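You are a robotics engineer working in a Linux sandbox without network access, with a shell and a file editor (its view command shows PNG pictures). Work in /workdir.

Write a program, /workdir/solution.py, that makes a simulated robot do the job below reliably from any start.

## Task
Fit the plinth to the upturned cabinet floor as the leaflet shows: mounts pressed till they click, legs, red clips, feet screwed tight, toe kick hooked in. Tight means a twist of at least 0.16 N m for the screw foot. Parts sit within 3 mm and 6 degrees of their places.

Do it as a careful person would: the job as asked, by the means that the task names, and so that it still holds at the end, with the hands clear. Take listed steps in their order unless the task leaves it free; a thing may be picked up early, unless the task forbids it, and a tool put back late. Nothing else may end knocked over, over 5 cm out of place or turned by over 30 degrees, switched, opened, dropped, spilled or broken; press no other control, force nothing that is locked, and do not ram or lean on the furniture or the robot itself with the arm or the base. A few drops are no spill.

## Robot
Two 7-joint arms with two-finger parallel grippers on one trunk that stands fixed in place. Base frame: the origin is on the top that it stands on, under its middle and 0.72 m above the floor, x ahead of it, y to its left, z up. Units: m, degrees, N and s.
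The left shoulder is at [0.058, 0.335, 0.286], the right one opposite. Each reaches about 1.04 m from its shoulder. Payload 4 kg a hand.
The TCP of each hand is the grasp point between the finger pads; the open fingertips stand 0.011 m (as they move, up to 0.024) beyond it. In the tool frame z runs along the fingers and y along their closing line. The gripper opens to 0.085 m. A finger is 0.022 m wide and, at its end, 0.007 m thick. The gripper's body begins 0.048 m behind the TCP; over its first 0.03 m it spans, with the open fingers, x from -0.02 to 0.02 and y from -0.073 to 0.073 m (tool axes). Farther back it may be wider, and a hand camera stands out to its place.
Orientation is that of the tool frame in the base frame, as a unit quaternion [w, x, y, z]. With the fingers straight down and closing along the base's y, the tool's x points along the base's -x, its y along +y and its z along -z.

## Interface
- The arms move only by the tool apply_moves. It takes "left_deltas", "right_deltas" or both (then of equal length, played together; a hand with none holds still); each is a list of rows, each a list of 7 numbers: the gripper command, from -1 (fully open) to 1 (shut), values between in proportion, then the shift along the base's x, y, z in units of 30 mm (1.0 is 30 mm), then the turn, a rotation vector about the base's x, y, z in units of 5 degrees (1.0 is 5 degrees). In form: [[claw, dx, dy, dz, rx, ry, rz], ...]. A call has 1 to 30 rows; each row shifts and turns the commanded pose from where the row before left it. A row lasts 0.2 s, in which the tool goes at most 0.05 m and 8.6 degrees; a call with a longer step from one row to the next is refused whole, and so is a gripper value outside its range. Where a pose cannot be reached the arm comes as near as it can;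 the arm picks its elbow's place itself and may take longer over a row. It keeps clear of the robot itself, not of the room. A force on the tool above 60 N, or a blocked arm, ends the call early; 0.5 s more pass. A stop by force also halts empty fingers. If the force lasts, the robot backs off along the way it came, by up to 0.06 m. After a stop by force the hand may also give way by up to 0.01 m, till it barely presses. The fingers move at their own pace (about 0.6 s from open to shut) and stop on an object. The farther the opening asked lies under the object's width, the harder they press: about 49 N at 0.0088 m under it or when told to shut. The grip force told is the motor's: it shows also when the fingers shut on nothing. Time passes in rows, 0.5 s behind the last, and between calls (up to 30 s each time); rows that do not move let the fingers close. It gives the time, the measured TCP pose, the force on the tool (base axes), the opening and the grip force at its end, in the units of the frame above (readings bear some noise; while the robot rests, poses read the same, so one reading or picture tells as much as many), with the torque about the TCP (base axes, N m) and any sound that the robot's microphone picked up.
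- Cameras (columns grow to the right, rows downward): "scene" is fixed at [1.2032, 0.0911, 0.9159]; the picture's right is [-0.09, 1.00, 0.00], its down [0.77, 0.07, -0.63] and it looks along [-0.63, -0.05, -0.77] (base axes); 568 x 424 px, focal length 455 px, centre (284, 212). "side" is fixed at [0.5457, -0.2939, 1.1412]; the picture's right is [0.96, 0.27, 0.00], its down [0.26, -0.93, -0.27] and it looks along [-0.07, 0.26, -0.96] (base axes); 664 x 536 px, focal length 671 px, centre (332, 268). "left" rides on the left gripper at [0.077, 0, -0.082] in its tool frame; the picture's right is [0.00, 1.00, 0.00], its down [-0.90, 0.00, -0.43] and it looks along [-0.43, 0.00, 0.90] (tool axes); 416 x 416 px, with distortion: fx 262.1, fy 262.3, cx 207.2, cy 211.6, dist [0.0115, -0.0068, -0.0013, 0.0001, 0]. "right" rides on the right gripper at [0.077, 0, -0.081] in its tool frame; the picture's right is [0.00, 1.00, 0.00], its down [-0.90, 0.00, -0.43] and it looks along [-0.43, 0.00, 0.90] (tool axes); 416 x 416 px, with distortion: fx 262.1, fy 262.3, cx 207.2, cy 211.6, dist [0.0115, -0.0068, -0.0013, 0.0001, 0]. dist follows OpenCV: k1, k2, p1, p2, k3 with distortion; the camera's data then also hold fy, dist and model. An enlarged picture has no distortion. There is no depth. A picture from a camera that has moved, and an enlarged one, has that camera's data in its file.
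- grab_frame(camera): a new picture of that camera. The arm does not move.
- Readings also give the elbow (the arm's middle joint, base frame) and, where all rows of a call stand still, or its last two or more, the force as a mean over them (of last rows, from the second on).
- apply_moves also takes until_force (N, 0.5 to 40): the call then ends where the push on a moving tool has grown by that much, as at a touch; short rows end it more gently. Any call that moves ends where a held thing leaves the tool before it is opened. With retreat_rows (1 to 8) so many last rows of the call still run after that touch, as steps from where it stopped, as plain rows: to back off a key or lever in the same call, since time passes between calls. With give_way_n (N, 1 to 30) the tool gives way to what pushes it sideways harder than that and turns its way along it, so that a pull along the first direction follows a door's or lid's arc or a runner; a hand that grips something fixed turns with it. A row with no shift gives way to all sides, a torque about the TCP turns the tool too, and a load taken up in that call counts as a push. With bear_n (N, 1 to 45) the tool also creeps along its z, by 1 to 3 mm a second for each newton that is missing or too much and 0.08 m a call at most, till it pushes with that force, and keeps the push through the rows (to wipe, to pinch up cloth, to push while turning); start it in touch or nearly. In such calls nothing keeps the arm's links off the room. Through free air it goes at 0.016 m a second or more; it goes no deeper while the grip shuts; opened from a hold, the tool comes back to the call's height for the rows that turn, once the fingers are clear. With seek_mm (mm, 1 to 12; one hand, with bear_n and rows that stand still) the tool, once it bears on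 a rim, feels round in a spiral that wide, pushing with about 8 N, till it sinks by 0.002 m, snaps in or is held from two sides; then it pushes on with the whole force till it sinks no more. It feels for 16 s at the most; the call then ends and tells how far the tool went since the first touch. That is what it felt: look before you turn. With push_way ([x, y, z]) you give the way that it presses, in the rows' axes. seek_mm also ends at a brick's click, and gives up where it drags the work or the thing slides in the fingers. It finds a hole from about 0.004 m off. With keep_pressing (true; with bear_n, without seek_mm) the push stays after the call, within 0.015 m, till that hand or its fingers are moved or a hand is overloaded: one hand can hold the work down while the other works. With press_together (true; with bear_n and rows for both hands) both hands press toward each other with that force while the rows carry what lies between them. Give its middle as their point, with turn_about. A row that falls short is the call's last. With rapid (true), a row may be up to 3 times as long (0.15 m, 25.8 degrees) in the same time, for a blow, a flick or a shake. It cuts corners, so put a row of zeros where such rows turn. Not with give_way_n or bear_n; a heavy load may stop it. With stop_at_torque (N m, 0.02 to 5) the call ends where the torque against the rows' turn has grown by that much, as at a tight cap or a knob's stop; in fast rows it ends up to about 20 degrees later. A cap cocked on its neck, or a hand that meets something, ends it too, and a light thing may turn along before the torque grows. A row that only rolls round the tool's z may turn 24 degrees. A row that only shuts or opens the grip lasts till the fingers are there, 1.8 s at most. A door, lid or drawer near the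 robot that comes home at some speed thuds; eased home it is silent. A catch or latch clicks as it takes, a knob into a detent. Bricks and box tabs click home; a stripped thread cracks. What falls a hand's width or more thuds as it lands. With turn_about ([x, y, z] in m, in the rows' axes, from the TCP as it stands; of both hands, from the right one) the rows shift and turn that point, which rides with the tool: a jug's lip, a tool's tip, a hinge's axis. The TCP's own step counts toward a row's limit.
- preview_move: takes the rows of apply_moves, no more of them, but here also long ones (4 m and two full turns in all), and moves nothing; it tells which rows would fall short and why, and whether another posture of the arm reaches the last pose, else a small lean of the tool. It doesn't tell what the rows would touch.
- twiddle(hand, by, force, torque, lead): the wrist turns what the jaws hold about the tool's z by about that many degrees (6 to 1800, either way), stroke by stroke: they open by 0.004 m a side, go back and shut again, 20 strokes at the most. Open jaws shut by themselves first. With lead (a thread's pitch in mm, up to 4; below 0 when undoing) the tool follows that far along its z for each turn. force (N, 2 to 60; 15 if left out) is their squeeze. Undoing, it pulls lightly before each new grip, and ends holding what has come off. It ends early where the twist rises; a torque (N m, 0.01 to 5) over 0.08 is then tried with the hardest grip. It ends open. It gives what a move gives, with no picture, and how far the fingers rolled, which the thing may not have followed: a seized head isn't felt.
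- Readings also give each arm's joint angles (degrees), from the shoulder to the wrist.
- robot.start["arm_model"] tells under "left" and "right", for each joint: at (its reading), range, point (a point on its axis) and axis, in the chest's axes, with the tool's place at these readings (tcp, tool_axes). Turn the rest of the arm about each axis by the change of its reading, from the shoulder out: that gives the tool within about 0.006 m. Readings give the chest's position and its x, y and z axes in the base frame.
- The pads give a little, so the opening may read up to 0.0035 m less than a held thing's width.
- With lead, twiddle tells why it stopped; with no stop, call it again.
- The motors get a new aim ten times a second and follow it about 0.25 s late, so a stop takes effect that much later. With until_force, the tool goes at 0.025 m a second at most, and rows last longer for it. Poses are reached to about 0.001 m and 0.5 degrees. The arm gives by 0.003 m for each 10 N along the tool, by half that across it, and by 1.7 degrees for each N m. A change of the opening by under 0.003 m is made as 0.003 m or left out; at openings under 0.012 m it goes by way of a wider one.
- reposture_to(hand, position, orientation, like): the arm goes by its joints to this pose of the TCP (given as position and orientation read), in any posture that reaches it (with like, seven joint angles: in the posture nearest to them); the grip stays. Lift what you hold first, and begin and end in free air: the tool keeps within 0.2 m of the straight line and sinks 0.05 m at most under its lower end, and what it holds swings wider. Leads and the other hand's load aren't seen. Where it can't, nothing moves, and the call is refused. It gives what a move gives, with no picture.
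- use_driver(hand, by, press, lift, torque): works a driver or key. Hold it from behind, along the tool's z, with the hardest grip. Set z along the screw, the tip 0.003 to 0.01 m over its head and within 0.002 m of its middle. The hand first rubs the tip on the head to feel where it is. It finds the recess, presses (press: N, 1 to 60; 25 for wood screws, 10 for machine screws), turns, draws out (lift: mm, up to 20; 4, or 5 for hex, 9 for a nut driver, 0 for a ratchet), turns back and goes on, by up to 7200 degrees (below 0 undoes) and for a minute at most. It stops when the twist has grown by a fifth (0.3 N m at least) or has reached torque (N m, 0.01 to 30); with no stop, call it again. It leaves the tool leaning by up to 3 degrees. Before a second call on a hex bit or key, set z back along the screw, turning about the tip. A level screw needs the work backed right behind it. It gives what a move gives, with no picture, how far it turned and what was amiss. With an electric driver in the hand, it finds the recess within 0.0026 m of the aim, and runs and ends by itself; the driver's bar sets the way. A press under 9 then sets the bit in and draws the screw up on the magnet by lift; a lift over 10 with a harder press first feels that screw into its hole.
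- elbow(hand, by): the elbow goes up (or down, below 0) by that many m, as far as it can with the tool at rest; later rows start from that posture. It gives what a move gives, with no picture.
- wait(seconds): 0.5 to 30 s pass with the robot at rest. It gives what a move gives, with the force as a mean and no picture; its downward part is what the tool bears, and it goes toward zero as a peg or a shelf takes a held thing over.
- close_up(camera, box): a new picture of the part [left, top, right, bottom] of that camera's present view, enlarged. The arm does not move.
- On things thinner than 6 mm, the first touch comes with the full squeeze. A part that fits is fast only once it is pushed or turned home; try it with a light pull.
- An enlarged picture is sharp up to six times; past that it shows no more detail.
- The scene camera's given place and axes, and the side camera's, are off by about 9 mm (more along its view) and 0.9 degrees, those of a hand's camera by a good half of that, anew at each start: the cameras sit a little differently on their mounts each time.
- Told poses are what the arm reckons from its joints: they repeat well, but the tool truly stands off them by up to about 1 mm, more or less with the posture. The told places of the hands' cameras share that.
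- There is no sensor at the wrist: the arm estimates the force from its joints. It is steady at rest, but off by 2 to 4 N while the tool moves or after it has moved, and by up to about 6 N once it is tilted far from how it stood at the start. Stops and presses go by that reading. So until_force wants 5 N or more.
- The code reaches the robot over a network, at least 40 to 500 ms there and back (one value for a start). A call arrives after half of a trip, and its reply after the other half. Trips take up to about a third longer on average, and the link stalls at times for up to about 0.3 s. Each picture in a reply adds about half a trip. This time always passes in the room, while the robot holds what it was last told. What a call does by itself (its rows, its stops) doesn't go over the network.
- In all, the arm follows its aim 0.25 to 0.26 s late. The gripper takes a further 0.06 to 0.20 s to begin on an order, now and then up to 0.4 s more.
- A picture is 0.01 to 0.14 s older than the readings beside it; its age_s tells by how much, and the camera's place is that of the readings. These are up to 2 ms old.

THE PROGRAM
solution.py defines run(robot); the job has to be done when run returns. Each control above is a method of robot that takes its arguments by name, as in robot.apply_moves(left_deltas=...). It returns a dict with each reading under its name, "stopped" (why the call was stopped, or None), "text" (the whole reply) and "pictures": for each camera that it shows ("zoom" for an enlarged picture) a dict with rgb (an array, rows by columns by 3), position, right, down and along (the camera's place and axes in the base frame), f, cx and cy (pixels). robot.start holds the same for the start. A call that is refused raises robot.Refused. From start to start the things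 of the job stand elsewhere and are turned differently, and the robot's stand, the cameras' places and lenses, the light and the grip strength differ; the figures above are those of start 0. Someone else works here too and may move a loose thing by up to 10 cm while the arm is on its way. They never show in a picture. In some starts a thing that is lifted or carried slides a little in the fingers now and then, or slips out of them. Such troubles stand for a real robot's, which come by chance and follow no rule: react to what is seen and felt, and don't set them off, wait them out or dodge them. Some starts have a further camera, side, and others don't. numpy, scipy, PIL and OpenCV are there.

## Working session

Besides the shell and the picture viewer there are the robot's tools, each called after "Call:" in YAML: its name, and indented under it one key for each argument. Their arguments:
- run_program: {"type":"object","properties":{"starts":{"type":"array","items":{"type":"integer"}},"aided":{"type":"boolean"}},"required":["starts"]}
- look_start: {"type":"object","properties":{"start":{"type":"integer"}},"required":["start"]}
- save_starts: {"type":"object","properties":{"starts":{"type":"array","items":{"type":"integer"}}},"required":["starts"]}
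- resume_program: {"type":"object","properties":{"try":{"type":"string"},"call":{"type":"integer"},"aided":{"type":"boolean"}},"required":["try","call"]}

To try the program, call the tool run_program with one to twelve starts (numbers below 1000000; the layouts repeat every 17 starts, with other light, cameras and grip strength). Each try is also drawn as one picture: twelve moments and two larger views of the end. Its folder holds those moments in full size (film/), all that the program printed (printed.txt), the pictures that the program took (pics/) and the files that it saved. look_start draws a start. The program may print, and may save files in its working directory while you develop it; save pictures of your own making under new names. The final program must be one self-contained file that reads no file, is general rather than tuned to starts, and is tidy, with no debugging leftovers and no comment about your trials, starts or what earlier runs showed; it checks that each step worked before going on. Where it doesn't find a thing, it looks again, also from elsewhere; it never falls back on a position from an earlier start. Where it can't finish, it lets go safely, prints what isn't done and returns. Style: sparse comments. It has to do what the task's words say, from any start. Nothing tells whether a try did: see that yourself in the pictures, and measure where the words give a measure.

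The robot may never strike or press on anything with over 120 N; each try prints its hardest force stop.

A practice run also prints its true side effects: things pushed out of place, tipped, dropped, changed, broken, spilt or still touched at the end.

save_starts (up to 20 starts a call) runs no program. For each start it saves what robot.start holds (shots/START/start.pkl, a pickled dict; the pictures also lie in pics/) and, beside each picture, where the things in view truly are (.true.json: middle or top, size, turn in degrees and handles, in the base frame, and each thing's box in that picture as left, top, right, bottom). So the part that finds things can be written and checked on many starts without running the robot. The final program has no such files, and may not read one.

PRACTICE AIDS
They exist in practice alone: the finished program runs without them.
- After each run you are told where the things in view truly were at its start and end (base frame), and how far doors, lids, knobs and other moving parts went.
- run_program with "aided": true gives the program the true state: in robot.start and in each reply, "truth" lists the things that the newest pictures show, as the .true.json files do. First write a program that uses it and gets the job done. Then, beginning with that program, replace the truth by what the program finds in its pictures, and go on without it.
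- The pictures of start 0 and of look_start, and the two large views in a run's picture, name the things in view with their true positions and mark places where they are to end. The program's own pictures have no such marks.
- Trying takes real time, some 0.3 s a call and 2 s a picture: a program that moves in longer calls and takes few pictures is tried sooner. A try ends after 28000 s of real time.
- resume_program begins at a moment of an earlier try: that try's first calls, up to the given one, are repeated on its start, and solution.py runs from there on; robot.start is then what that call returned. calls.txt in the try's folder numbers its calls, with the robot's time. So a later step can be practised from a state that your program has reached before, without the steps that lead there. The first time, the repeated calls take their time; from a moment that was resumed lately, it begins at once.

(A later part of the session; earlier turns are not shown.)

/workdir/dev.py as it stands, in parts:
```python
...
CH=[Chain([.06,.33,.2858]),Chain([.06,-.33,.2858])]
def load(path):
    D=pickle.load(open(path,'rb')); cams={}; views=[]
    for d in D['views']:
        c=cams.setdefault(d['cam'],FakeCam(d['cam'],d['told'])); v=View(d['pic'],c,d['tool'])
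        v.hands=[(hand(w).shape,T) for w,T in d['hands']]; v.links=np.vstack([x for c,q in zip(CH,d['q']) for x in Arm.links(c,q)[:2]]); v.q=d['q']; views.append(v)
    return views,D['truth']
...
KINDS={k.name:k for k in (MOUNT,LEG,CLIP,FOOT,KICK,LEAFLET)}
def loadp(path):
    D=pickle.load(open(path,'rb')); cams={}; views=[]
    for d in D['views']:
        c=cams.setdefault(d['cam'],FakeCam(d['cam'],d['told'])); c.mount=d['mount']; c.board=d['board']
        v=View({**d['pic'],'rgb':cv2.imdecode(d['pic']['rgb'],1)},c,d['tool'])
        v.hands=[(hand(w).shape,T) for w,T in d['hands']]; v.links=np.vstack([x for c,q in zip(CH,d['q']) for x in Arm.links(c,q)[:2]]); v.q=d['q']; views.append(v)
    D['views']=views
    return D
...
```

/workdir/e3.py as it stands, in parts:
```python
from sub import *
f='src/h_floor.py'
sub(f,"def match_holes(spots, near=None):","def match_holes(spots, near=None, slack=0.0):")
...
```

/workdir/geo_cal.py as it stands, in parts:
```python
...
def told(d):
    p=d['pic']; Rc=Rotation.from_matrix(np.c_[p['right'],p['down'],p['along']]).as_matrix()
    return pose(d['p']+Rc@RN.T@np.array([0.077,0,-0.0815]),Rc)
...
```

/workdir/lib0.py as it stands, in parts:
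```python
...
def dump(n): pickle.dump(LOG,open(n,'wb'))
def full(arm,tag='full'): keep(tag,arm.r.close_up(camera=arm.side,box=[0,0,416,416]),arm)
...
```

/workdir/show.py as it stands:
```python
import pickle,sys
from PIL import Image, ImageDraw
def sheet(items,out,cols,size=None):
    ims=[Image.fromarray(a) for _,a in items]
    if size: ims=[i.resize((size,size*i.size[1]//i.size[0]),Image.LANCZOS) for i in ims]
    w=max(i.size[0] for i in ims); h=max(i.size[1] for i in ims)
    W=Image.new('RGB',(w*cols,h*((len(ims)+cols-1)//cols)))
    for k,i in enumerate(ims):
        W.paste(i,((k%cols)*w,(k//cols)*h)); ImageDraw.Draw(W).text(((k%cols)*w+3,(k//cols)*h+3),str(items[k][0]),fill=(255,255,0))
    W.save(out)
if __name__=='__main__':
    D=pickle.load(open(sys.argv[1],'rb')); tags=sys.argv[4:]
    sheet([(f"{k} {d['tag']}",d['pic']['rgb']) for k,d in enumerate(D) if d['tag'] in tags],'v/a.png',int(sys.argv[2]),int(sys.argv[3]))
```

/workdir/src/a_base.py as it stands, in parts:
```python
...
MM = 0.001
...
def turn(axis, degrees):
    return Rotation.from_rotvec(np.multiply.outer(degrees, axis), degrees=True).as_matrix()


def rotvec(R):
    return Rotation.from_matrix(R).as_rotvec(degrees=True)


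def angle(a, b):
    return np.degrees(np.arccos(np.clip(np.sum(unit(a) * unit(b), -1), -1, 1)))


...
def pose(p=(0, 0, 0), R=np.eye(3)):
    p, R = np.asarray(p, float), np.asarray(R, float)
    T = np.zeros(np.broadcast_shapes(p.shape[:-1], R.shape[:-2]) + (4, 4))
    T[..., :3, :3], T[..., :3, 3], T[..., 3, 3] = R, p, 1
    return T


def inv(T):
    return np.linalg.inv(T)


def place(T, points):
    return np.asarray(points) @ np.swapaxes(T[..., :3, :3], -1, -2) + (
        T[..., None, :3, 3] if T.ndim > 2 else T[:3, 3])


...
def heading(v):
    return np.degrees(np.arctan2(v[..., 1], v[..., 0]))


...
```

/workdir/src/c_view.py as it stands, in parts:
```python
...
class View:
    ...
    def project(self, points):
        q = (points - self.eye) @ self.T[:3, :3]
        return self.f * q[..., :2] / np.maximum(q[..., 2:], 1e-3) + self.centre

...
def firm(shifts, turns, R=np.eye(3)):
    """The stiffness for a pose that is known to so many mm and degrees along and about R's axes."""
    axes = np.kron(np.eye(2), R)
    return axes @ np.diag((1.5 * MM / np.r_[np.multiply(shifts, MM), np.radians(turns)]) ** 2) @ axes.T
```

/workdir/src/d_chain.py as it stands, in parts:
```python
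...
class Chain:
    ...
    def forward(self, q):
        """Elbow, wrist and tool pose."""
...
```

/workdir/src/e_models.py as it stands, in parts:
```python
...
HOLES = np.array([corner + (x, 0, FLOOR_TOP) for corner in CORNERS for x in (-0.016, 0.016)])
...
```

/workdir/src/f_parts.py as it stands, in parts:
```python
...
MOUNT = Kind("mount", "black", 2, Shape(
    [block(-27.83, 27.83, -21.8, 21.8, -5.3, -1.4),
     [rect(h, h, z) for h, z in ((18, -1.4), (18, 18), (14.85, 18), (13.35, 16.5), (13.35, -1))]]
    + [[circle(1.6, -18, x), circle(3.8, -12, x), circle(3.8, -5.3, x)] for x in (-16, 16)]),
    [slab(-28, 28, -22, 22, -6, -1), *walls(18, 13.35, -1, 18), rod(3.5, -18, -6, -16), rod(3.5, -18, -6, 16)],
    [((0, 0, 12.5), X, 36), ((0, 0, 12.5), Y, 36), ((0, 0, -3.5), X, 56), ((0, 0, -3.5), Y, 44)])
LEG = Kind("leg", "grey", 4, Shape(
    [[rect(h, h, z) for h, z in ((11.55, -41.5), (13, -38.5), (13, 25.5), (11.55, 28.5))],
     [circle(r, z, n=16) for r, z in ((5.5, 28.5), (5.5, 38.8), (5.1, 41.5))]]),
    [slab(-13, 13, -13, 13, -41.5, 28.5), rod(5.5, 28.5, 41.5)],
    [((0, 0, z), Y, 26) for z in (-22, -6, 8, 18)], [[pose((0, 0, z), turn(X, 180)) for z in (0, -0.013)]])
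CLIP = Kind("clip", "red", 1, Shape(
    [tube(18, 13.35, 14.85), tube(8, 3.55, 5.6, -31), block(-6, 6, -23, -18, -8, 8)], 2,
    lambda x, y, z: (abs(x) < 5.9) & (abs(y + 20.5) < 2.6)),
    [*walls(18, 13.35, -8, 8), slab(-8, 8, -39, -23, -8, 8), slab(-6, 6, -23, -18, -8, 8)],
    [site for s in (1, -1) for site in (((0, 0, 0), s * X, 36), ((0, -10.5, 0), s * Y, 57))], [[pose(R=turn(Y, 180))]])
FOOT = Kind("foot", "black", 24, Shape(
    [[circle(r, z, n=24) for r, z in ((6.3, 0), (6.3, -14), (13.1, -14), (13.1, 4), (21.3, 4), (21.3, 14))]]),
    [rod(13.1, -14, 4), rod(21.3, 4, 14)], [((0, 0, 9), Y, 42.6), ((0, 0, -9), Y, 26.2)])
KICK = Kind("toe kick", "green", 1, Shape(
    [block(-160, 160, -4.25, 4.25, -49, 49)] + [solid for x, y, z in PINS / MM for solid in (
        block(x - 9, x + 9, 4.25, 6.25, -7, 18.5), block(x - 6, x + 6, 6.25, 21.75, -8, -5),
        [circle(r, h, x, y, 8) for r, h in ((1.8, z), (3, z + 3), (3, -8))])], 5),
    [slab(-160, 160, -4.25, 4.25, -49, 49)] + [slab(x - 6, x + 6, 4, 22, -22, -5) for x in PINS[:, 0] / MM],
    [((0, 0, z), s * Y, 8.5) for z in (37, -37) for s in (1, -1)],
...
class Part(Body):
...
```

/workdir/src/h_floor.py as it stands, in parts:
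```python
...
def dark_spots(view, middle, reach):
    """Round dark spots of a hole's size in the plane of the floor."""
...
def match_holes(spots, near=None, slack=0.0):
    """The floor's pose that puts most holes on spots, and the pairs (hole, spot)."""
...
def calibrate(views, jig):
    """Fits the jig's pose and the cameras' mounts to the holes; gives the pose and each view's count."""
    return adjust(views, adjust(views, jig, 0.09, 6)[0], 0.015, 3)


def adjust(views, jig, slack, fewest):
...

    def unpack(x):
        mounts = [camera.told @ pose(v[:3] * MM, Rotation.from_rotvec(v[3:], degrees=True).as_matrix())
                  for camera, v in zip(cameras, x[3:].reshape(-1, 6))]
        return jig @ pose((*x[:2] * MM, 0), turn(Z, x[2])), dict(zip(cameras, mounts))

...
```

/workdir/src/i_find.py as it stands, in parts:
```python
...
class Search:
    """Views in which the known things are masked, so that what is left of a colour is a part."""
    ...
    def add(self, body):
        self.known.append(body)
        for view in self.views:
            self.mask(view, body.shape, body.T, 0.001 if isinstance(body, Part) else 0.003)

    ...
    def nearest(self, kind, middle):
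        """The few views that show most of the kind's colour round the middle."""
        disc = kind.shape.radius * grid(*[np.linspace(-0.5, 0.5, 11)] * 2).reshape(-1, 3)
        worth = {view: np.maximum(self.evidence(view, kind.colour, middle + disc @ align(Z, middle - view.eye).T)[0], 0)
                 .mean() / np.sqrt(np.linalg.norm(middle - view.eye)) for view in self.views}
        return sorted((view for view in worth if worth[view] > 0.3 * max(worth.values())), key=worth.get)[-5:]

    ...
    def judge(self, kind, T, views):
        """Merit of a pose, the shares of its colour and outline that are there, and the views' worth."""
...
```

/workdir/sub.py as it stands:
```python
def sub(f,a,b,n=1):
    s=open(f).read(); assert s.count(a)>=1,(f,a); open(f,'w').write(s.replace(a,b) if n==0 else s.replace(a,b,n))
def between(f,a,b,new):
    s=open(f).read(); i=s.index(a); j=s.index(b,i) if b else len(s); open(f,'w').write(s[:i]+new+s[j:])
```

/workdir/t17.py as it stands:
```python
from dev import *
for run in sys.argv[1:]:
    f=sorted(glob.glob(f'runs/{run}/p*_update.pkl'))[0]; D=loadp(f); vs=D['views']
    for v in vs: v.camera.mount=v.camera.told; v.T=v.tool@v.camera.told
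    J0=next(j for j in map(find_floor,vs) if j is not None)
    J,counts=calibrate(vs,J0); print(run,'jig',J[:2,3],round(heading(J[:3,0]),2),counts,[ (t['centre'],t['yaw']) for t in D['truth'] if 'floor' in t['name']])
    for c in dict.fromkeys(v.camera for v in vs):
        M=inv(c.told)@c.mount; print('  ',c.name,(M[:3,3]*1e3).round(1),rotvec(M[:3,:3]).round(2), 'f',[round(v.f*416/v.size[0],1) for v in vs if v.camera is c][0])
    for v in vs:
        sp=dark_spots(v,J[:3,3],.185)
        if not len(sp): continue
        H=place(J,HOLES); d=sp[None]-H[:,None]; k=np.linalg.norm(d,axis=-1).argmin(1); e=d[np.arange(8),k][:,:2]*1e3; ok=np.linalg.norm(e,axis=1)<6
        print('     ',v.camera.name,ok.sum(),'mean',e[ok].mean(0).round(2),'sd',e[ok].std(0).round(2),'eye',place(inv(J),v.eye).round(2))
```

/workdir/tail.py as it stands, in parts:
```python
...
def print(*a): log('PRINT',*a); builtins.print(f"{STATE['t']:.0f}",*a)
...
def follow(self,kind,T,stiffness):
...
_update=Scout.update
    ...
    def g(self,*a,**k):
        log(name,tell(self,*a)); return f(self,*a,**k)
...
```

```bash
cd /workdir; cat > t19.py <<'EOF'
from dev import *
np.set_printoptions(precision=2)
run='017_start43'
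f=sorted(glob.glob(f'runs/{run}/p*_update.pkl'))[0]; D=loadp(f); vs=D['views']
JT=pose((.4987,-.0107,0),turn(Z,45))
for v in vs[7:]:
    x=np.array([-4.9,.9,-5.5,.25,-.03,.03])
    v.T=v.tool@v.camera.told@pose(x[:3]*MM,Rotation.from_rotvec(x[3:],degrees=True).as_matrix())
    sp=dark_spots(v,JT[:3,3],.185)
    H=place(JT,HOLES); d=sp[None]-H[:,None]; k=np.linalg.norm(d,axis=-1).argmin(1); e=d[np.arange(8),k][:,:2]*1e3; ok=np.linalg.norm(e,axis=1)<9
    print(v.q[0].round(),np.flatnonzero(ok),match_holes(sp,JT,.015)[1]); print((e[ok]@JT[:2,:2]).T)
EOF
python3 t19.py
```

```text
[  1.  28.  -1.  58. -10.  84.  92.] [3 6 7] [(np.int64(3), np.int64(0)), (np.int64(6), np.int64(1)), (np.int64(7), np.int64(2))]
[[-3.88 -3.99 -3.81]
 [ 2.07  2.27  2.21]]
[ 32.  42.  -0.  55. -36.  88.  -1.] [0 1 2 3 4 5 6] [(np.int64(0), np.int64(1)), (np.int64(1), np.int64(2)), (np.int64(2), np.int64(5)), (np.int64(3), np.int64(6)), (np.int64(4), np.int64(3)), (np.int64(5), np.int64(4)), (np.int64(6), np.int64(7))]
[[-3.27 -3.1  -1.86 -1.8  -3.1  -2.87 -1.71]
 [-0.85 -0.86 -0.67 -0.63 -0.53 -0.53 -0.41]]
[  12.    7.    4.  100.  -22.   56. -125.] [2 3 6 7] [(np.int64(2), np.int64(0)), (np.int64(3), np.int64(1)), (np.int64(6), np.int64(2)), (np.int64(7), np.int64(3))]
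[[-0.92 -1.07 -1.03 -1.08]
 [ 6.27  6.23  4.99  4.93]]
[-41.  30.  -2.  65.   5.  84. -73.] [0 1 2 3 4 5 6 7] [(np.int64(0), np.int64(1)), (np.int64(1), np.int64(2)), (np.int64(2), np.int64(5)), (np.int64(3), np.int64(6)), (np.int64(4), np.int64(3)), (np.int64(5), np.int64(4)), (np.int64(6), np.int64(7)), (np.int64(7), np.int64(8))]
[[1.81 1.69 1.52 1.57 1.72 1.63 1.5  1.6 ]
 [0.9  0.89 0.67 0.75 0.78 0.79 0.85 0.87]]
[-65.  27.  -2.  78.  25.  76. -10.] [0 1 2 3 4 5 6 7] [(np.int64(0), np.int64(2)), (np.int64(1), np.int64(3)), (np.int64(2), np.int64(6)), (np.int64(3), np.int64(7)), (np.int64(4), np.int64(4)), (np.int64(5), np.int64(5)), (np.int64(6), np.int64(8)), (np.int64(7), np.int64(9))]
[[-0.71 -0.82 -0.8  -0.85 -0.69 -0.7  -0.76 -0.71]
 [ 0.63  0.73  0.73  0.69  0.72  0.68  0.72  0.66]]
```

```bash
cd /workdir; cat > t20.py <<'EOF'
from dev import *
np.set_printoptions(precision=2)
def P6(v): return pose(v[:3]*MM,Rotation.from_rotvec(v[3:],degrees=True).as_matrix())
def data(vs,J):
    out=[]
    for v in vs:
        sp=dark_spots(v,J[:3,3],.185); pairs=match_holes(sp,J,.015)[1] if len(sp) else []
        h,f=np.array(pairs if len(pairs)>=3 else np.zeros((0,2)),int).T
        out.append((HOLES[h],(v.project(sp[f])-v.centre)/v.f))
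    return out
def solve(vs,J,S,joint,free,noise=.05):
    cams=list(dict.fromkeys(v.camera for v in vs)); n=len(cams)
    def un(x): return J@pose((*x[:2]*MM,0),turn(Z,x[2])),x[3:3+6*n].reshape(-1,6),x[3+6*n:17+6*n].reshape(2,7),x[17+6*n:].reshape(-1,6)
    def m(x,raw=False):
        T,M,dq,F=un(x); r=[]
        for k,(v,(H,rays)) in enumerate(zip(vs,S)):
            tool=v.tool
            if v.camera.arm:
                a=int(v.camera.name=='right'); c=CH[a]; q=v.q[a]
                tool=tool@inv(c.forward(q)[2])@c.forward(q+dq[a]*joint)[2]@P6(F[k]*free)
            q=place(inv(tool@v.camera.told@P6(M[cams.index(v.camera)]))@T,H); r.append((q[:,:2]-rays*q[:,2:]).ravel()/MM*(1 if v.camera.arm else .4))
        if raw: return r
        return np.concatenate([np.concatenate(r)/noise,(M/(5,5,5,.6,.6,.6)).ravel(),dq.ravel(),F.ravel()])
    x=least_squares(m,np.zeros(17+6*n+6*len(vs)),method='lm').x
    T,M,dq,F=un(x)
    print('  jig',T[:2,3]*1e3,heading(T[:3,0]).round(2),'rms',np.array([np.sqrt((r**2).mean()) if len(r) else 0 for r in m(x,True)]),'chi2',(m(x)**2).sum().round())
    for c,mm in zip(cams,M):
        if c.arm: print('     ',c.name,mm,dq[int(c.name=='right')]*joint)
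for run in sys.argv[1:]:
    f=sorted(glob.glob(f'runs/{run}/p*_update.pkl'))[0]; D=loadp(f); vs=D['views']
    for v in vs: v.camera.mount=v.camera.told; v.T=v.tool@v.camera.told
    J0=next(j for j in map(find_floor,vs) if j is not None)
    J,counts=calibrate(vs,J0); print(run); S=data(vs,J)
    solve(vs,J,S,.2,0); solve(vs,J,S,0,np.array([.4,.4,.4,.15,.15,.15]))
EOF
python3 t20.py 017_start43 017_start34 017_start40 017_start37 017_start46 2>&1 | grep -v Warn
```

```text
017_start43
  jig [498.43 -10.73] 45.01 rms [0.01 0.01 0.   0.03 0.04 0.05 0.05 0.09 0.05 0.08 0.06 0.07] chi2 158.0
      right [-2.08 -2.71 10.78 -0.01 -0.03  0.17] [-0.02  0.02 -0.   -0.04 -0.    0.05  0.01]
      left [-5.68  1.65 -4.62  0.15 -0.09  0.  ] [-0.02 -0.02  0.03 -0.06 -0.07 -0.15 -0.01]
  jig [498.02 -10.56] 45.05 rms [0.01 0.01 0.   0.01 0.03 0.05 0.03 0.03 0.02 0.04 0.04 0.04] chi2 100.0
      right [-2.17 -2.59 10.77 -0.03 -0.04  0.17] [0. 0. 0. 0. 0. 0. 0.]
      left [-5.1   1.42 -5.36  0.15 -0.07 -0.04] [0. 0. 0. 0. 0. 0. 0.]
017_start34
  jig [498.82 -10.52] 45.06 rms [0.01 0.02 0.1  0.07 0.1  0.06 0.05 0.07 0.07 0.09 0.08 0.06] chi2 291.0
      right [ 2.22 -4.1  -0.48 -0.36 -0.13  0.21] [-0.06  0.05  0.07 -0.1   0.    0.04  0.03]
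      left [ 0.87 -0.66 10.71 -0.55  0.15  0.5 ] [-0.06 -0.07  0.11  0.08  0.01 -0.04  0.04]
  jig [498.37 -10.7 ] 45.02 rms [0.01 0.02 0.05 0.03 0.03 0.03 0.02 0.02 0.03 0.01 0.03 0.02] chi2 71.0
      right [ 2.13 -3.37 -0.54 -0.26 -0.14  0.29] [0. 0. 0. 0. 0. 0. 0.]
      left [ 1.16 -0.16 10.48 -0.5   0.07  0.52] [0. 0. 0. 0. 0. 0. 0.]
017_start40
  jig [498.35  -9.73] 44.99 rms [0.02 0.01 0.13 0.09 0.07 0.05 0.09 0.   0.05 0.07 0.05 0.08] chi2 297.0
      right [-2.59  4.82 -1.66  0.14  0.03 -0.58] [ 0.27 -0.02 -0.17 -0.02  0.03  0.01 -0.07]
      left [ 0.02  0.35  9.27  0.08 -0.2  -0.11] [ 0.05  0.03 -0.06 -0.01 -0.09  0.02 -0.  ]
  jig [498.81 -10.66] 45.02 rms [0.02 0.01 0.04 0.04 0.03 0.02 0.03 0.   0.02 0.02 0.03 0.03] chi2 94.0
      right [-3.68  5.04 -1.54  0.19  0.2  -0.73] [0. 0. 0. 0. 0. 0. 0.]
      left [ 0.87  0.67  9.47  0.08 -0.17 -0.17] [0. 0. 0. 0. 0. 0. 0.]
017_start37
  jig [498.96 -11.04] 44.97 rms [0.01 0.01 0.05 0.04 0.07 0.04 0.03 0.07 0.04 0.   0.05 0.06] chi2 142.0
      right [ 1.65  5.58 -1.89 -0.23  0.26  0.25] [-0.01 -0.01 -0.02  0.06  0.01 -0.01  0.02]
      left [-2.2  -0.47  0.06 -0.11  0.24  0.41] [-0.04  0.05  0.04 -0.13 -0.04  0.08  0.02]
  jig [498.66 -10.52] 45.03 rms [0.01 0.01 0.03 0.03 0.03 0.03 0.03 0.02 0.02 0.   0.03 0.03] chi2 63.0
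      right [ 1.45  5.4  -1.69 -0.25  0.23  0.24] [0. 0. 0. 0. 0. 0. 0.]
      left [-2.04 -0.22 -0.22 -0.09  0.21  0.4 ] [0. 0. 0. 0. 0. 0. 0.]
017_start46
  jig [559.95  44.77] 89.97 rms [0.01 0.01 0.05 0.06 0.06 0.05 0.05 0.03 0.02 0.05 0.04 0.04] chi2 150.0
      right [ 5.97  4.33  0.37 -0.1   0.03 -0.17] [ 0.1   0.03 -0.08 -0.01  0.    0.02 -0.01]
      left [-2.53 -2.04 -9.46 -0.46  0.57  0.03] [ 0.02 -0.07  0.04 -0.   -0.15  0.09 -0.03]
  jig [560.06  44.78] 89.98 rms [0.01 0.01 0.04 0.03 0.03 0.03 0.02 0.01 0.02 0.01 0.03 0.02] chi2 73.0
      right [ 5.55  4.39  0.56 -0.09  0.08 -0.19] [0. 0. 0. 0. 0. 0. 0.]
      left [ -2.22  -1.17 -10.02  -0.36   0.67  -0.03] [0. 0. 0. 0. 0. 0. 0.]
```

```bash
cd /workdir; cp -r src src_bak5; python3 - <<'EOF'
from sub import *
between('src/h_floor.py','    def unpack(x):',None,'''    spread = np.array([(5, 5, 5, 0.6, 0.6, 0.6)] * len(cameras) + [(0.4, 0.4, 0.4, 0.12, 0.12, 0.12)] * len(views))
    tools = np.array([view.tool for view in views])
    told = np.array([camera.told for camera in cameras])
    which = [cameras.index(view.camera) for view in views]

    def unpack(x):
        """The jig, the mounts and each view's pose; the arm stands off its readings a little in each."""
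        offsets = x[3:].reshape(-1, 6) * spread
        errors = pose(offsets[:, :3] * MM, Rotation.from_rotvec(offsets[:, 3:], degrees=True).as_matrix())
        mounts = told @ errors[:len(cameras)]
        return jig @ pose((*x[:2] * MM, 0), turn(Z, x[2])), mounts, tools @ errors[len(cameras):] @ mounts[which]

    def misses(x):
        T, _, eyes = unpack(x)
        found = [x[3:]]
        for view, seen, (holes, rays) in zip(views, inv(eyes) @ T, sightings):
            q = place(seen, holes)
            found.append((q[:, :2] - rays * q[:, 2:]).ravel() / MM / (0.06 if view.camera.arm else 0.15))
        return np.concatenate(found)

    x = least_squares(misses, np.zeros(3 + spread.size), method="lm").x
    T, mounts, eyes = unpack(least_squares(misses, x, loss="soft_l1", f_scale=2, x_scale="jac", max_nfev=60).x)
    for camera, mount in zip(cameras, mounts):
        camera.mount = mount
    for view, eye in zip(views, eyes):
        view.T = eye
    return T, [len(holes) for holes, _ in sightings]
''')
EOF
time python3 t17.py 017_start43 017_start34 017_start37 017_start40 017_start46 017_start35 017_start49 2>&1 | grep -v "Warn\|mean"
```

```text
017_start43 jig [ 0.498  -0.0105] 45.04 [8, 8, 0, 4, 6, 8, 8, 3, 7, 4, 8, 8] [([0.499, -0.011, 0.023], 45.0)]
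   scene [ 2.6 -1.6 -4.6] [-0.79  0.08  0.04] f 426.6
   side [ 2.3 -0.2 -6.2] [-0.03  0.1   0.46] f 340.3
   right [-2.2 -2.6 10.8] [-0.03 -0.04  0.17] f 262.1
   left [-5.2  1.5 -5.3] [ 0.15 -0.03 -0.04] f 262.1
017_start34 jig [ 0.4984 -0.0107] 45.0 [8, 8, 4, 6, 5, 8, 8, 3, 6, 4, 8, 8] [([0.499, -0.011, 0.023], 45.0)]
   scene [ 7.7  1.2 -5.6] [0.73 0.65 0.28] f 309.1
   side [-5.1 -3.   9.5] [-0.11  0.34 -0.02] f 392.8
   right [ 2.1 -3.5 -0.5] [-0.27 -0.15  0.3 ] f 262.1
   left [ 1.2 -0.2 10.5] [-0.5   0.07  0.53] f 262.1
017_start37 jig [ 0.4986 -0.0106] 45.02 [8, 8, 4, 3, 8, 8, 8, 6, 3, 0, 8, 8] [([0.499, -0.011, 0.023], 45.0)]
   scene [ 0.4 -7.  13.7] [ 0.06 -0.4  -0.36] f 355.4
   side [  0.4  -0.5 -10.4] [-0.84 -0.04  0.47] f 461.3
   right [ 1.5  5.3 -1.7] [-0.26  0.22  0.24] f 262.1
   left [-2.  -0.2 -0.2] [-0.09  0.21  0.4 ] f 262.1
017_start40 jig [ 0.4987 -0.0105] 45.02 [8, 8, 4, 4, 6, 8, 8, 0, 7, 4, 8, 8] [([0.499, -0.011, 0.023], 45.0)]
   scene [ -6.1  -2.9 -23.9] [0.48 0.09 0.43] f 279.8
   side [ 0.8 -1.5 -2.8] [-0.12 -0.02 -0.59] f 461.3
   right [-3.9  5.  -1.7] [ 0.18  0.21 -0.74] f 262.1
   left [0.7 0.7 9.5] [ 0.08 -0.16 -0.15] f 262.1
017_start46 jig [0.5601 0.0448] 89.98 [8, 8, 4, 8, 8, 8, 8, 3, 8, 4, 8, 8] [([0.56, 0.045, 0.023], 90.0)]
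   scene [ 1.3 -6.4 13.6] [ 0.29  0.21 -0.29] f 317.3
   side [ -1.2  -0.2 -10.8] [-0.04 -0.16  0.15] f 394.4
   right [5.6 4.3 0.5] [-0.1   0.07 -0.18] f 262.1
   left [ -2.3  -1.1 -10. ] [-0.36  0.68 -0.02] f 262.1
017_start35 jig [ 0.4983 -0.0103] 45.0 [8, 8, 4, 4, 7, 8, 8, 8, 8, 8, 3, 6, 0, 8, 8, 8, 8] [([0.499, -0.011, 0.023], 45.0)]
   scene [ 1.5 -3.1  8.7] [ 1.18  0.17 -0.11] f 426.6
   side [-0.6 -3.5  0.6] [0.33 0.27 0.04] f 360.6
   right [-3.3 -5.2  1.9] [-0.05 -0.46  0.01] f 262.1
   left [ 8.5 -6.1 -4.3] [0.11 0.23 0.27] f 262.1
017_start49 jig [ 0.4985 -0.0108] 45.02 [8, 4, 5, 7, 8, 8, 8, 8, 8, 0, 5, 0, 8, 8, 7, 8] [([0.499, -0.011, 0.023], 45.0)]
   scene [-0.2 -4.5  4.7] [1.39 0.07 0.86] f 309.7
   right [-0.7 -4.2 -2.6] [-0.21  0.36  0.22] f 262.1
   left [-4.1  3.   2. ] [-0.04  0.06 -0.05] f 262.1
real	0m13.253s
user	0m15.721s
sys	0m0.457s
```

```bash
cd /workdir; cat > t21.py <<'EOF'
from dev import *
np.set_printoptions(precision=1)
KN={'leg mount':MOUNT,'square plinth leg':LEG,'toe kick clip':CLIP,'screw foot':FOOT,'toe kick':KICK}
CEN={CLIP:(0,-.0105,0),KICK:(0,.0087,0)}
def mounts(run):
    fn=f'data/m_{run}.pkl'
    if not os.path.exists(fn):
        D=loadp(sorted(glob.glob(f'runs/{run}/p*_update.pkl'))[0]); vs=D['views']
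        for v in vs: v.camera.mount=v.camera.told; v.T=v.tool@v.camera.told
        calibrate(vs,next(j for j in map(find_floor,vs) if j is not None))
        pickle.dump({v.camera.name:v.camera.mount for v in vs},open(fn,'wb'))
    return pickle.load(open(fn,'rb'))
def cases(run,tag='inspect'):
    M=mounts(run); seen=set()
    for f in sorted(glob.glob(f'runs/{run}/p*{tag}.pkl')):
        n=os.path.basename(f)[:5]
        if tag=='inspect' and n in seen: continue
        seen.add(n); D=loadp(f)
        for v in D['views']: v.camera.mount=M[v.camera.name]; v.T=v.tool@v.camera.mount
        kind=KINDS[D['kind']]; known=[Part(KINDS[k],T) for k,T in D['known']]
        yield n,D,kind,Search(D['views'],D['jig'],known)
def err(kind,T,truth):
    c=place(T,CEN.get(kind,(0,0,0))); ts=[t for t in truth if KN.get(t['name']) is kind]
    if not ts: return np.full(3,np.nan),np.nan
    t=min(ts,key=lambda t:np.linalg.norm(c-t['centre'])); return (c-t['centre'])*1e3,angle(T[:3,2],Z)-t['tilt']
if __name__=='__main__':
  for run in sys.argv[1:]:
    print(run)
    for n,D,kind,s in cases(run):
        v=D['views'][0]; w,tool=D['views'][0].hands[v.camera.name=='right']; T=D['T']
        t0=time.time(); got=[]; judge=s.judge; s.judge=lambda k,P,v:(got.append((judge(k,P,v),P)),got[-1][0])[1]
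        r=s.follow(kind,T,firm((4,1.0,3),(1,8,1),tool[:3,:3])); j,P=max(got,key=lambda g:g[0][0]); P=kind.nearest(P,T)
        e,a=err(kind,P,D['truth'])
        print(f"  {n} {v.camera.name:5} {kind.name:8} nv {len(D['views'])} {'ok  ' if r[0] is not None else 'NONE'} col {j[1]:.2f} out {j[2]:.2f} w {j[3]:.1f} y {place(inv(tool),P[:3,3])[1]*1e3:5.1f} moved {(P[:3,3]-T[:3,3])@tool[:3,:3]*1e3} {rotvec(P[:3,:3]@T[:3,:3].T)@tool[:3,:3]} err {e@tool[:3,:3]} {a:.1f} {time.time()-t0:.1f}s")
EOF
time python3 t21.py 017_start43 017_start34 2>&1 | grep -v "Warn"
```

```text
017_start43
  p0126 left  mount    nv 1 ok   col 0.99 out 0.92 w 0.8 y   0.3 moved [ 0.5  0.3 -1.6] [-0.  -0.1  0.1] err [-1.4  0.1 -0.2] 0.6 0.1s
  p0131 left  mount    nv 1 ok   col 0.98 out 0.94 w 0.8 y   0.3 moved [ 0.8  0.3 -1.9] [-0.1 -0.2  0.1] err [-0.5 -1.1  0.5] -0.8 0.1s
  p0155 left  mount    nv 1 ok   col 1.00 out 0.92 w 0.8 y   0.3 moved [ 0.9  0.3 -1.7] [-0.  -0.1 -0. ] err [-0.8 -0.7 -0.5] 0.5 0.1s
  p0160 left  mount    nv 1 ok   col 0.98 out 0.90 w 0.6 y   0.2 moved [ 0.8  0.2 -1.9] [-0.  -0.3  0. ] err [-0.9 -0.8  0. ] 0.3 0.1s
  p0183 left  mount    nv 1 ok   col 1.00 out 0.94 w 0.7 y   0.3 moved [-0.2  0.3 -1.6] [-0.1 -1.   0. ] err [-0.4  0.   0.2] -0.7 0.1s
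  p0188 left  mount    nv 1 ok   col 0.63 out 0.91 w 0.7 y   0.3 moved [ 0.3  0.3 -1.3] [-0.1 -0.3 -0. ] err [ 0.8 -0.5  0.9] -0.7 0.1s
  p0213 right mount    nv 1 ok   col 0.99 out 0.92 w 0.8 y  -0.0 moved [-0.3 -0.   1.3] [-0.3 -0.2  0.2] err [-1.4 -0.6  0.5] 0.6 0.1s
  p0218 right mount    nv 1 ok   col 1.00 out 0.82 w 0.2 y   0.0 moved [ 1.   0.4 -0.4] [-0.3 -0.3  0.5] err [ 0.  -0.1  0.7] -0.7 0.1s
  p0242 left  leg      nv 1 ok   col 0.63 out 0.86 w 0.7 y   0.3 moved [ 0.6  0.3 -0.2] [ 0.6  0.8 -0.1] err [-1.  -0.9  0.1] 0.1 0.0s
  p0246 left  leg      nv 1 ok   col 0.96 out 0.45 w 0.7 y  -0.2 moved [-1.7 -1.1  7.4] [ 0.7 -2.6  0. ] err [ 3.2 -1.1 15.1] -10.2 0.0s
  p0306 left  leg      nv 1 ok   col 0.81 out 0.80 w 0.5 y   0.2 moved [ 0.8  0.2 -1.3] [ 0.2  0.4 -0.3] err [-0.  -0.1 -0.9] 0.7 0.0s
  p0313 left  leg      nv 1 ok   col 0.08 out 0.78 w 0.8 y   0.2 moved [ 0.7  0.2 -1. ] [ 0.1  1.6 -0.2] err [ 0.1 -0.7  0.3] 0.8 0.0s
  p0318 left  leg      nv 2 ok   col 0.29 out 0.83 w 1.0 y   0.3 moved [ 1.   0.3 -1.3] [ 0.1  0.4 -0.1] err [ 0.4 -0.6 -0. ] -0.3 0.1s
  p0330 left  leg      nv 2 ok   col 0.25 out 0.82 w 0.9 y   0.3 moved [0.3 0.2 0.3] [-0.1 -0.1 -0.1] err [ 0.2 -1.   0.2] -0.5 0.1s
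  p0342 left  leg      nv 2 ok   col 0.24 out 0.82 w 0.9 y   0.4 moved [-0.1  0.2  0.6] [-0.1 -0.  -0.2] err [-0.1 -1.2  0.3] 0.2 0.1s
  p0361 left  leg      nv 1 ok   col 0.31 out 0.93 w 0.8 y   0.2 moved [-1.   0.2  0.1] [ 0.2 -0.2 -0.1] err [ 0.6 -1.8 -0.6] 0.5 0.0s
  p0366 left  leg      nv 1 ok   col 0.75 out 0.80 w 0.8 y   0.3 moved [-1.8  0.3  0.5] [ 0.2 -0.6 -0. ] err [-0.7 -1.  -0.3] 0.6 0.0s
  p0378 left  leg      nv 2 ok   col 0.75 out 0.58 w 1.0 y   0.1 moved [ 0.6 -0.7 -2.5] [ 1.5  2.5 -1.5] err [-2.  -1.3  0.7] 1.7 0.1s
  p0390 left  leg      nv 2 ok   col 0.73 out 0.68 w 1.1 y   0.2 moved [ 1.9 -0.   2.4] [ 0.3 -2.  -1.3] err [-1.2  0.1  0.6] -1.9 0.1s
  p0400 left  leg      nv 1 ok   col 0.80 out 0.78 w 0.8 y  -0.3 moved [ 0.1 -2.3  0.6] [ 0.8  0.9 -0.4] err [-0.8 -1.3 -0.7] 0.3 0.0s
  p0430 left  leg      nv 1 ok   col 0.99 out 0.91 w 0.5 y   0.3 moved [ 0.3  0.3 -0.6] [0.3 0.  0. ] err [-1.1  0.8 -0. ] -0.6 0.0s
  p0434 left  leg      nv 1 ok   col 0.96 out 0.65 w 0.4 y  -0.2 moved [-2.  -0.9  3.9] [ 1.2  0.4 -0.2] err [ 1.7 -0.4  3.5] -6.9 0.0s
  p0446 left  leg      nv 2 ok   col 0.73 out 0.51 w 0.6 y  -0.7 moved [ 0.7 -1.4 -4. ] [ 1.1  0.7 -0.2] err [ 2.8 -0.3 -0.2] -6.9 0.1s
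  p0458 left  leg      nv 2 ok   col 0.69 out 0.44 w 0.6 y  -0.1 moved [-1.  -1.2 -0. ] [ 0.9  0.8 -0. ] err [ 1.6 -0.   4.6] -6.5 0.1s
  p0468 left  leg      nv 1 ok   col 0.67 out 0.92 w 0.7 y   0.1 moved [-3.3 -1.2  0.5] [ 1.4  6.  -0.5] err [-0.6  0.2 -1. ] -0.1 0.0s
  p0498 left  leg      nv 1 ok   col 0.76 out 0.92 w 0.5 y   0.3 moved [0.2 0.3 0.4] [ 0.5  0.4 -0.1] err [ 1.   1.4 -0.4] -0.5 0.0s
  p0502 left  leg      nv 1 ok   col 0.70 out 0.72 w 0.7 y  -0.2 moved [-2.  -1.2  2. ] [ 1.4  1.8 -0.3] err [2.2 0.8 2.8] -6.0 0.0s
  p0514 left  leg      nv 2 ok   col 0.79 out 0.72 w 1.0 y   0.2 moved [-4.  -1.2 -0.4] [ 1.6  6.2 -1.1] err [-1.1  1.4  0.8] 0.2 0.1s
  p0532 left  leg      nv 1 ok   col 0.49 out 0.91 w 0.8 y   0.1 moved [-0.5  0.1  0.3] [-0.2 -1.4  0.5] err [-0.4  0.6 -0.2] -0.2 0.0s
  p0537 left  leg      nv 1 ok   col 0.16 out 0.94 w 0.8 y   0.1 moved [-0.3  0.1  0.1] [-0.2 -1.4  0.5] err [-0.7 -0.9 -0.7] -0.1 0.0s
  p0550 right leg      nv 1 ok   col 0.91 out 0.91 w 0.1 y  -0.2 moved [ 0.1 -0.2 -0.3] [ 0.1  0.  -0. ] err [-0.2  0.6 -0.1] 0.1 0.0s
  p0554 right leg      nv 1 ok   col 0.41 out 0.95 w 0.7 y  -0.1 moved [ 1.   0.2 -0.7] [-0.8 -0.3  0.2] err [-0.4  0.1  0.8] -0.1 0.0s
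  p0574 left  leg      nv 1 ok   col 0.79 out 0.78 w 0.8 y   0.2 moved [ 0.1  0.2 -0.1] [-0.1 -0.2  0.3] err [-1.1  0.6 -0.4] -0.2 0.0s
  p0579 left  leg      nv 1 NONE col -0.03 out 0.68 w 0.8 y   0.3 moved [ 0.4 -0.2 -1.8] [ 0.4 -0.5 -2.1] err [-1.4 -0.8  0.8] -0.7 0.0s
  p0592 right leg      nv 1 ok   col 0.31 out 0.87 w 0.4 y  -0.2 moved [ 0.7 -0.2  1.5] [-0.  -3.3 -0. ] err [-0.3 -0.4  0.4] 0.2 0.0s
  p0596 right leg      nv 1 ok   col 0.69 out 0.78 w 0.6 y  -0.2 moved [ 0.5 -0.2  1.8] [-0.  -1.6 -0. ] err [-0.7 -0.8 -1.9] -2.4 0.0s
  p0616 left  clip     nv 1 ok   col 0.84 out 0.94 w 0.8 y   0.3 moved [ 0.5  0.3 -1.5] [-0.1 -0.9 -0.3] err [-0.9  1.4 -0.8] 0.2 0.1s
  p0620 left  clip     nv 1 ok   col 0.91 out 0.94 w 0.4 y   0.3 moved [ 0.7 -1.  -0.5] [-0.3 -3.1 -2. ] err [-0.3  1.1 -0. ] 0.2 0.1s
  p0638 left  clip     nv 1 ok   col 0.86 out 0.91 w 0.8 y   0.3 moved [ 0.6  0.3 -1.3] [-0.1 -0.1 -0.2] err [-1.  -0.3 -0.7] 0.4 0.1s
  p0643 left  clip     nv 1 ok   col 0.91 out 0.97 w 0.8 y   0.3 moved [ 1.  -1.5 -2.1] [-0.8  0.1  1.7] err [ 0.2 -0.6 -0.5] 0.2 0.1s
  p0661 right clip     nv 1 ok   col 0.90 out 0.98 w 0.8 y  -0.2 moved [ 0.2 -0.2 -0.2] [ 0.   0.4 -0.2] err [-0.   0.2 -0.9] 0.2 0.1s
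  p0665 right clip     nv 1 ok   col 0.41 out 0.97 w 0.8 y  -0.1 moved [ 0.8  0.7 -0.2] [-0.1  0.2 -0.3] err [ 0.1 -0.3 -0.7] 0.2 0.1s
  p0685 left  foot     nv 1 ok   col 0.98 out 0.85 w 0.8 y   0.4 moved [ 0.8  0.4 -1.2] [ 0.  -1.8 -0. ] err [-0.6  1.5  0.5] 0.6 0.0s
  p0690 left  foot     nv 1 ok   col 0.95 out 0.84 w 0.5 y   0.5 moved [-0.4  0.3  2.6] [ -0.1 -16.3   0.2] err [-0.   1.1 -0.7] -0.6 0.0s
  p0748 left  foot     nv 1 ok   col 0.98 out 0.83 w 0.8 y   0.1 moved [ 0.6  0.1 -0. ] [ 0.  -2.6 -0. ] err [-1.1  0.8  0.1] 1.8 0.0s
  p0752 left  foot     nv 1 ok   col 0.91 out 0.78 w 0.5 y   0.5 moved [3.2 0.2 5.9] [-0.  -6.3  0. ] err [-0.3 -0.3 -0. ] -1.6 0.0s
  p0767 left  foot     nv 2 ok   col 0.95 out 0.83 w 0.9 y   0.8 moved [-0.3  0.1  2.1] [  0.  -16.9   0.1] err [-0.7  0.2 -1. ] 0.5 0.1s
  p0805 left  foot     nv 1 ok   col 0.99 out 0.84 w 0.8 y   0.3 moved [ 0.2  0.3 -1.2] [ 0.  -0.8 -0. ] err [-0.2  1.2  0.5] 0.1 0.0s
  p0810 left  foot     nv 1 ok   col 0.98 out 0.43 w 0.9 y   0.7 moved [-0.   0.1 -1.4] [ 0.  -2.1 -0. ] err [-7.   1.9  8.1] -16.9 0.0s
  p0868 left  foot     nv 1 ok   col 0.98 out 0.72 w 0.8 y   0.4 moved [-0.6  0.4  0. ] [ 0.  -1.4 -0. ] err [-1.5  0.2 -0.1] 1.3 0.0s
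  p0872 left  foot     nv 1 ok   col 0.98 out 0.87 w 0.8 y   0.4 moved [-1.   0.4  0.6] [ 0.  -1.3  0. ] err [-1.3  0.4  0.9] 0.2 0.0s
  p0876 left  foot     nv 1 ok   col 0.98 out 0.47 w 0.9 y   0.5 moved [-0.2 -0.1 -1.4] [-0.  -1.9 -0. ] err [-8.1 -0.2  7.7] -18.8 0.0s
  p0935 right foot     nv 1 ok   col 0.98 out 0.89 w 0.8 y  -0.2 moved [ 0.1 -0.2  0.2] [-0. -1.  0.] err [-1.1  0.3  0.3] 0.4 0.0s
  p0939 right foot     nv 1 ok   col 0.99 out 0.90 w 0.8 y  -0.2 moved [ 1.   0.  -0.9] [ 0.   0.2 -0. ] err [-0.9  0.   0.5] 0.1 0.0s
  p0976 left  foot     nv 1 ok   col 1.00 out 0.83 w 0.8 y   0.1 moved [ 0.4  0.1 -0.3] [-0.   0.4 -0.1] err [-1.  -0.1  0.3] -0.5 0.0s
  p0981 left  foot     nv 1 ok   col 0.15 out 0.91 w 0.8 y   0.1 moved [ 0.4  0.1 -0.2] [-0.   0.4 -0.1] err [ 0.6 -1.6  0.1] -0.5 0.0s
  p0994 right foot     nv 1 ok   col 0.19 out 0.90 w 0.8 y  -0.1 moved [ 0.6 -0.1  0.4] [ 0.  -0.1 -0. ] err [-0.2  0.1 -0.3] -0.5 0.0s
  p0999 right foot     nv 1 ok   col 0.98 out 0.92 w 0.8 y  -0.1 moved [ 0.4 -0.1  0.7] [ 0.1 -0.3 -0. ] err [-0.8 -0.2  0. ] 0.4 0.0s
  p1034 left  foot     nv 1 ok   col 0.99 out 0.85 w 0.7 y   0.2 moved [ 0.5  0.2 -0.8] [ 0.1 -0.5 -0. ] err [-1.2  0.  -0.8] -0.0 0.0s
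  p1039 left  foot     nv 1 ok   col 0.18 out 0.84 w 0.7 y   0.1 moved [ 0.4  0.1 -0.8] [ 0.1 -0.4 -0. ] err [-0.8  1.3  0.8] 0.4 0.0s
  p1052 right foot     nv 1 ok   col 0.13 out 0.67 w 0.5 y  -0.2 moved [-0.6 -0.2  1.6] [ 0.1 -0.1 -0. ] err [-0.1 -0.5  0.3] 0.2 0.0s
  p1057 right foot     nv 1 ok   col 0.77 out 0.95 w 0.8 y  -0.2 moved [-0.6 -0.2  1.6] [ 0.1 -0.7 -0. ] err [-1.   0.2  0.9] -0.3 0.0s
  p1092 left  toe kick nv 1 ok   col 0.92 out 0.84 w 0.3 y   1.0 moved [-0.2  1.  -0.8] [-0.8 -0.2  0.3] err [-0.8  2.  -0.7] 1.0 0.1s
  p1105 left  toe kick nv 2 ok   col 0.28 out 0.93 w 1.1 y   0.1 moved [ 1.2 -0.1 -0.1] [-0.7 -1.6 -0.2] err [ 0.   1.  -1.3] -0.1 0.1s
017_start34
  p0126 left  mount    nv 1 ok   col 0.97 out 0.94 w 0.7 y   0.0 moved [ 0.3  0.  -0.7] [ 0.1 -0.3 -0.1] err [-0.9  0.5  0.3] 0.1 0.1s
  p0131 left  mount    nv 1 ok   col 0.97 out 0.95 w 0.7 y   0.1 moved [-0.2 -0.  -0.1] [-0.   0.3  0. ] err [-1.   0.2  0.3] 0.1 0.1s
  p0155 left  mount    nv 1 ok   col 0.99 out 0.93 w 0.6 y   0.0 moved [-0.3  0.  -0.3] [-0.  -0.2  0.1] err [-0.3  0.1 -0.8] 0.1 0.1s
  p0160 left  mount    nv 1 ok   col 0.96 out 0.93 w 0.8 y  -0.0 moved [-0.4 -0.1  0.1] [ 0.  -0.4 -0. ] err [-0.6  0.1  0.8] 0.5 0.1s
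  p0183 left  mount    nv 1 ok   col 0.98 out 0.87 w 0.8 y  -0.0 moved [-0.2 -0.   1.3] [ 0.2 -0.6 -0. ] err [-0.2  0.4 -0.1] -0.3 0.0s
  p0188 left  mount    nv 1 ok   col 0.97 out 0.93 w 0.8 y  -0.0 moved [-0.3 -0.1  0.1] [ 0.2 -0.2 -0. ] err [-1.   0.1  0.5] 0.2 0.1s
  p0212 right mount    nv 1 ok   col 0.99 out 0.94 w 0.7 y  -0.1 moved [-1.6 -0.1  0.5] [-0.2 -0.1  0.2] err [-0.9 -0.1 -0.3] -0.2 0.1s
  p0217 right mount    nv 1 ok   col 1.00 out 0.81 w 0.1 y   0.0 moved [-0.5  0.1  0. ] [-0.1  0.1  0. ] err [-0.7 -0.   0.3] 0.2 0.1s
  p0244 left  leg      nv 1 ok   col 0.58 out 0.88 w 0.7 y  -0.0 moved [-1.1 -0.   0.1] [-0.3  0.2  0. ] err [-0.3  0.4  0.2] 0.4 0.0s
  p0248 left  leg      nv 1 ok   col 0.58 out 0.79 w 0.4 y   0.1 moved [-0.  -0.  -0.4] [ 0.2 -0.1 -0. ] err [-0.9  0.5  0. ] 0.2 0.0s
  p0266 left  leg      nv 1 ok   col 0.67 out 0.84 w 0.6 y   0.0 moved [-0.3  0.  -0.3] [-0.  -0.3 -0. ] err [0.1 0.2 0.2] 0.1 0.0s
  p0270 left  leg      nv 1 ok   col 0.98 out 0.91 w 0.3 y   0.1 moved [-0.4 -0.   0.1] [0.  0.3 0. ] err [-0.3  0.3  0.3] 0.1 0.0s
  p0289 left  leg      nv 1 ok   col 0.65 out 0.67 w 0.6 y   0.1 moved [-0.3  0.1 -0. ] [-0.  -0.2 -0.1] err [-0.1 -0.2 -0.7] 0.1 0.0s
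  p0294 left  leg      nv 1 ok   col 0.64 out 0.73 w 0.4 y  -0.0 moved [-0.3 -0.   0.1] [0.1 0.3 0. ] err [-0.2 -0.1  0.1] 0.3 0.0s
  p0313 left  leg      nv 1 ok   col 0.76 out 0.73 w 0.8 y  -0.1 moved [ 0.3 -0.1 -1.1] [-0.1 -0.3  0.3] err [-0.7 -0.5 -0. ] -0.2 0.0s
  p0318 left  leg      nv 1 ok   col 0.18 out 0.84 w 0.7 y   0.0 moved [ 0.3  0.  -0.7] [-0.   0.1 -0.1] err [ 0.2  0.2 -1.1] -0.3 0.0s
  p0331 right leg      nv 1 ok   col -0.35 out 0.91 w 0.6 y  -0.1 moved [ 0.  -0.1  0.3] [-0.  -0.1 -0. ] err [-0.4  0.2  0.1] -0.4 0.0s
  p0335 right leg      nv 1 ok   col 0.63 out 0.87 w 0.7 y  -0.1 moved [-0.1 -0.   0.4] [-0.1  1.4  0. ] err [0.5 0.2 0.1] 1.4 0.0s
  p0355 left  clip     nv 1 ok   col 0.78 out 0.89 w 0.8 y   0.0 moved [-0.   0.  -0.1] [ 0.   0.9 -0.1] err [ 0.2  0.1 -0. ] -0.0 0.1s
  p0359 left  clip     nv 1 ok   col 0.78 out 0.91 w 0.3 y   0.0 moved [-0.1 -0.1 -0.2] [ 0.1  0.2 -0.1] err [-0.6  0.5 -0.4] 0.1 0.1s
  p0423 left  clip     nv 1 ok   col 0.41 out 0.96 w 0.8 y  10.6 moved [-0.6  0.1 -0.8] [ 0.1 -0.6 -0.2] err [-0.7 -0.3 -0.1] 0.3 0.0s
  p0445 left  clip     nv 1 ok   col 0.24 out 0.95 w 0.8 y  10.6 moved [-0.1  0.  -0.2] [-0.1  0.1 -0.2] err [-0.2 -0.  -0.1] 0.1 0.0s
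  p0466 right clip     nv 1 ok   col 0.93 out 0.99 w 0.8 y  -0.1 moved [-0.7 -0.1  0.1] [-0.   0.4  0.1] err [-0.6  0.4 -0.3] 0.2 0.1s
  p0470 right clip     nv 1 ok   col 0.42 out 0.97 w 0.8 y  -0.1 moved [-0.5 -0.  -0. ] [ 0.  -0.  -0.1] err [ 0.2 -0.7 -0.3] 0.1 0.0s
  p0490 left  foot     nv 1 ok   col 0.97 out 0.93 w 0.8 y   0.1 moved [-0.3  0.1  0.6] [-0.  -1.1  0. ] err [-0.6 -0.2  0.3] 0.3 0.0s
  p0494 left  foot     nv 1 ok   col 0.96 out 0.84 w 0.8 y   0.1 moved [-0.5  0.   0.2] [-0.1 -0.2 -0. ] err [-1.5  0.3  1.2] 0.4 0.0s
  p0532 left  foot     nv 1 ok   col 0.98 out 0.85 w 0.8 y   0.0 moved [-0.3  0.  -0.2] [-0.  -0.3  0. ] err [-1.  -0.5  0.3] 0.6 0.0s
  p0536 left  foot     nv 1 ok   col 0.98 out 0.87 w 0.8 y  -0.0 moved [-0.2 -0.1 -0. ] [-0.  -0.5 -0. ] err [-1.2 -0.2  1.5] 0.4 0.0s
  p0574 left  foot     nv 1 ok   col 0.49 out 0.95 w 0.8 y  -0.0 moved [ 0.8 -0.  -1.4] [ 0.1 -0.1 -0. ] err [-1.3 -0.1  0.6] 0.4 0.0s
  p0579 left  foot     nv 1 ok   col 0.98 out 0.90 w 0.7 y  -0.1 moved [-0.2 -0.1 -0.1] [ 0.2  0.1 -0.1] err [-1.4  0.2  1.2] 0.2 0.0s
  p0597 right foot     nv 1 ok   col 0.99 out 0.94 w 0.2 y  -0.1 moved [ 0.7 -0.1 -0.2] [-0.   0.1 -0. ] err [-0.7 -0.1 -0.2] 0.4 0.0s
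  p0601 right foot     nv 1 ok   col 0.99 out 0.92 w 0.8 y  -0.1 moved [-0.6 -0.1  0.2] [ 0.  -0.1  0. ] err [-0.4  0.2  0.1] 0.2 0.0s
  p0637 left  foot     nv 1 ok   col 1.00 out 0.84 w 0.9 y   0.0 moved [0.1 0.  2.1] [0.  0.3 0. ] err [-0.  -0.1 -0.6] -0.4 0.0s
  p0642 left  foot     nv 1 ok   col 1.00 out 0.81 w 0.8 y   0.0 moved [-0.3 -0.  -0.1] [0. 0. 0.] err [-0.4 -0.2  0.5] -0.7 0.0s
  p0661 right foot     nv 1 ok   col 0.99 out 0.93 w 0.8 y  -0.0 moved [ 0.2 -0.  -0.4] [-0.  -1.1 -0. ] err [-0.5  0.   0.2] 0.9 0.0s
  p0665 right foot     nv 1 ok   col 0.99 out 0.94 w 0.8 y  -0.1 moved [-0.5 -0.1 -0.1] [-0.   0.9 -0. ] err [-1.4 -0.3  0.8] -0.3 0.0s
  p0700 left  toe kick nv 1 ok   col 0.99 out 0.85 w 0.3 y   0.0 moved [0.3 0.  0.1] [0.  0.3 0.2] err [-0.7 -0.2 -1.5] 0.6 0.0s
  p0713 left  toe kick nv 2 ok   col 0.27 out 0.96 w 1.2 y   0.0 moved [1.1 0.  0.8] [-0.  -0.5 -0.1] err [ 0.5 -0.2 -0. ] 0.3 0.1s
real	0m12.732s
user	0m14.738s
sys	0m0.409s
```

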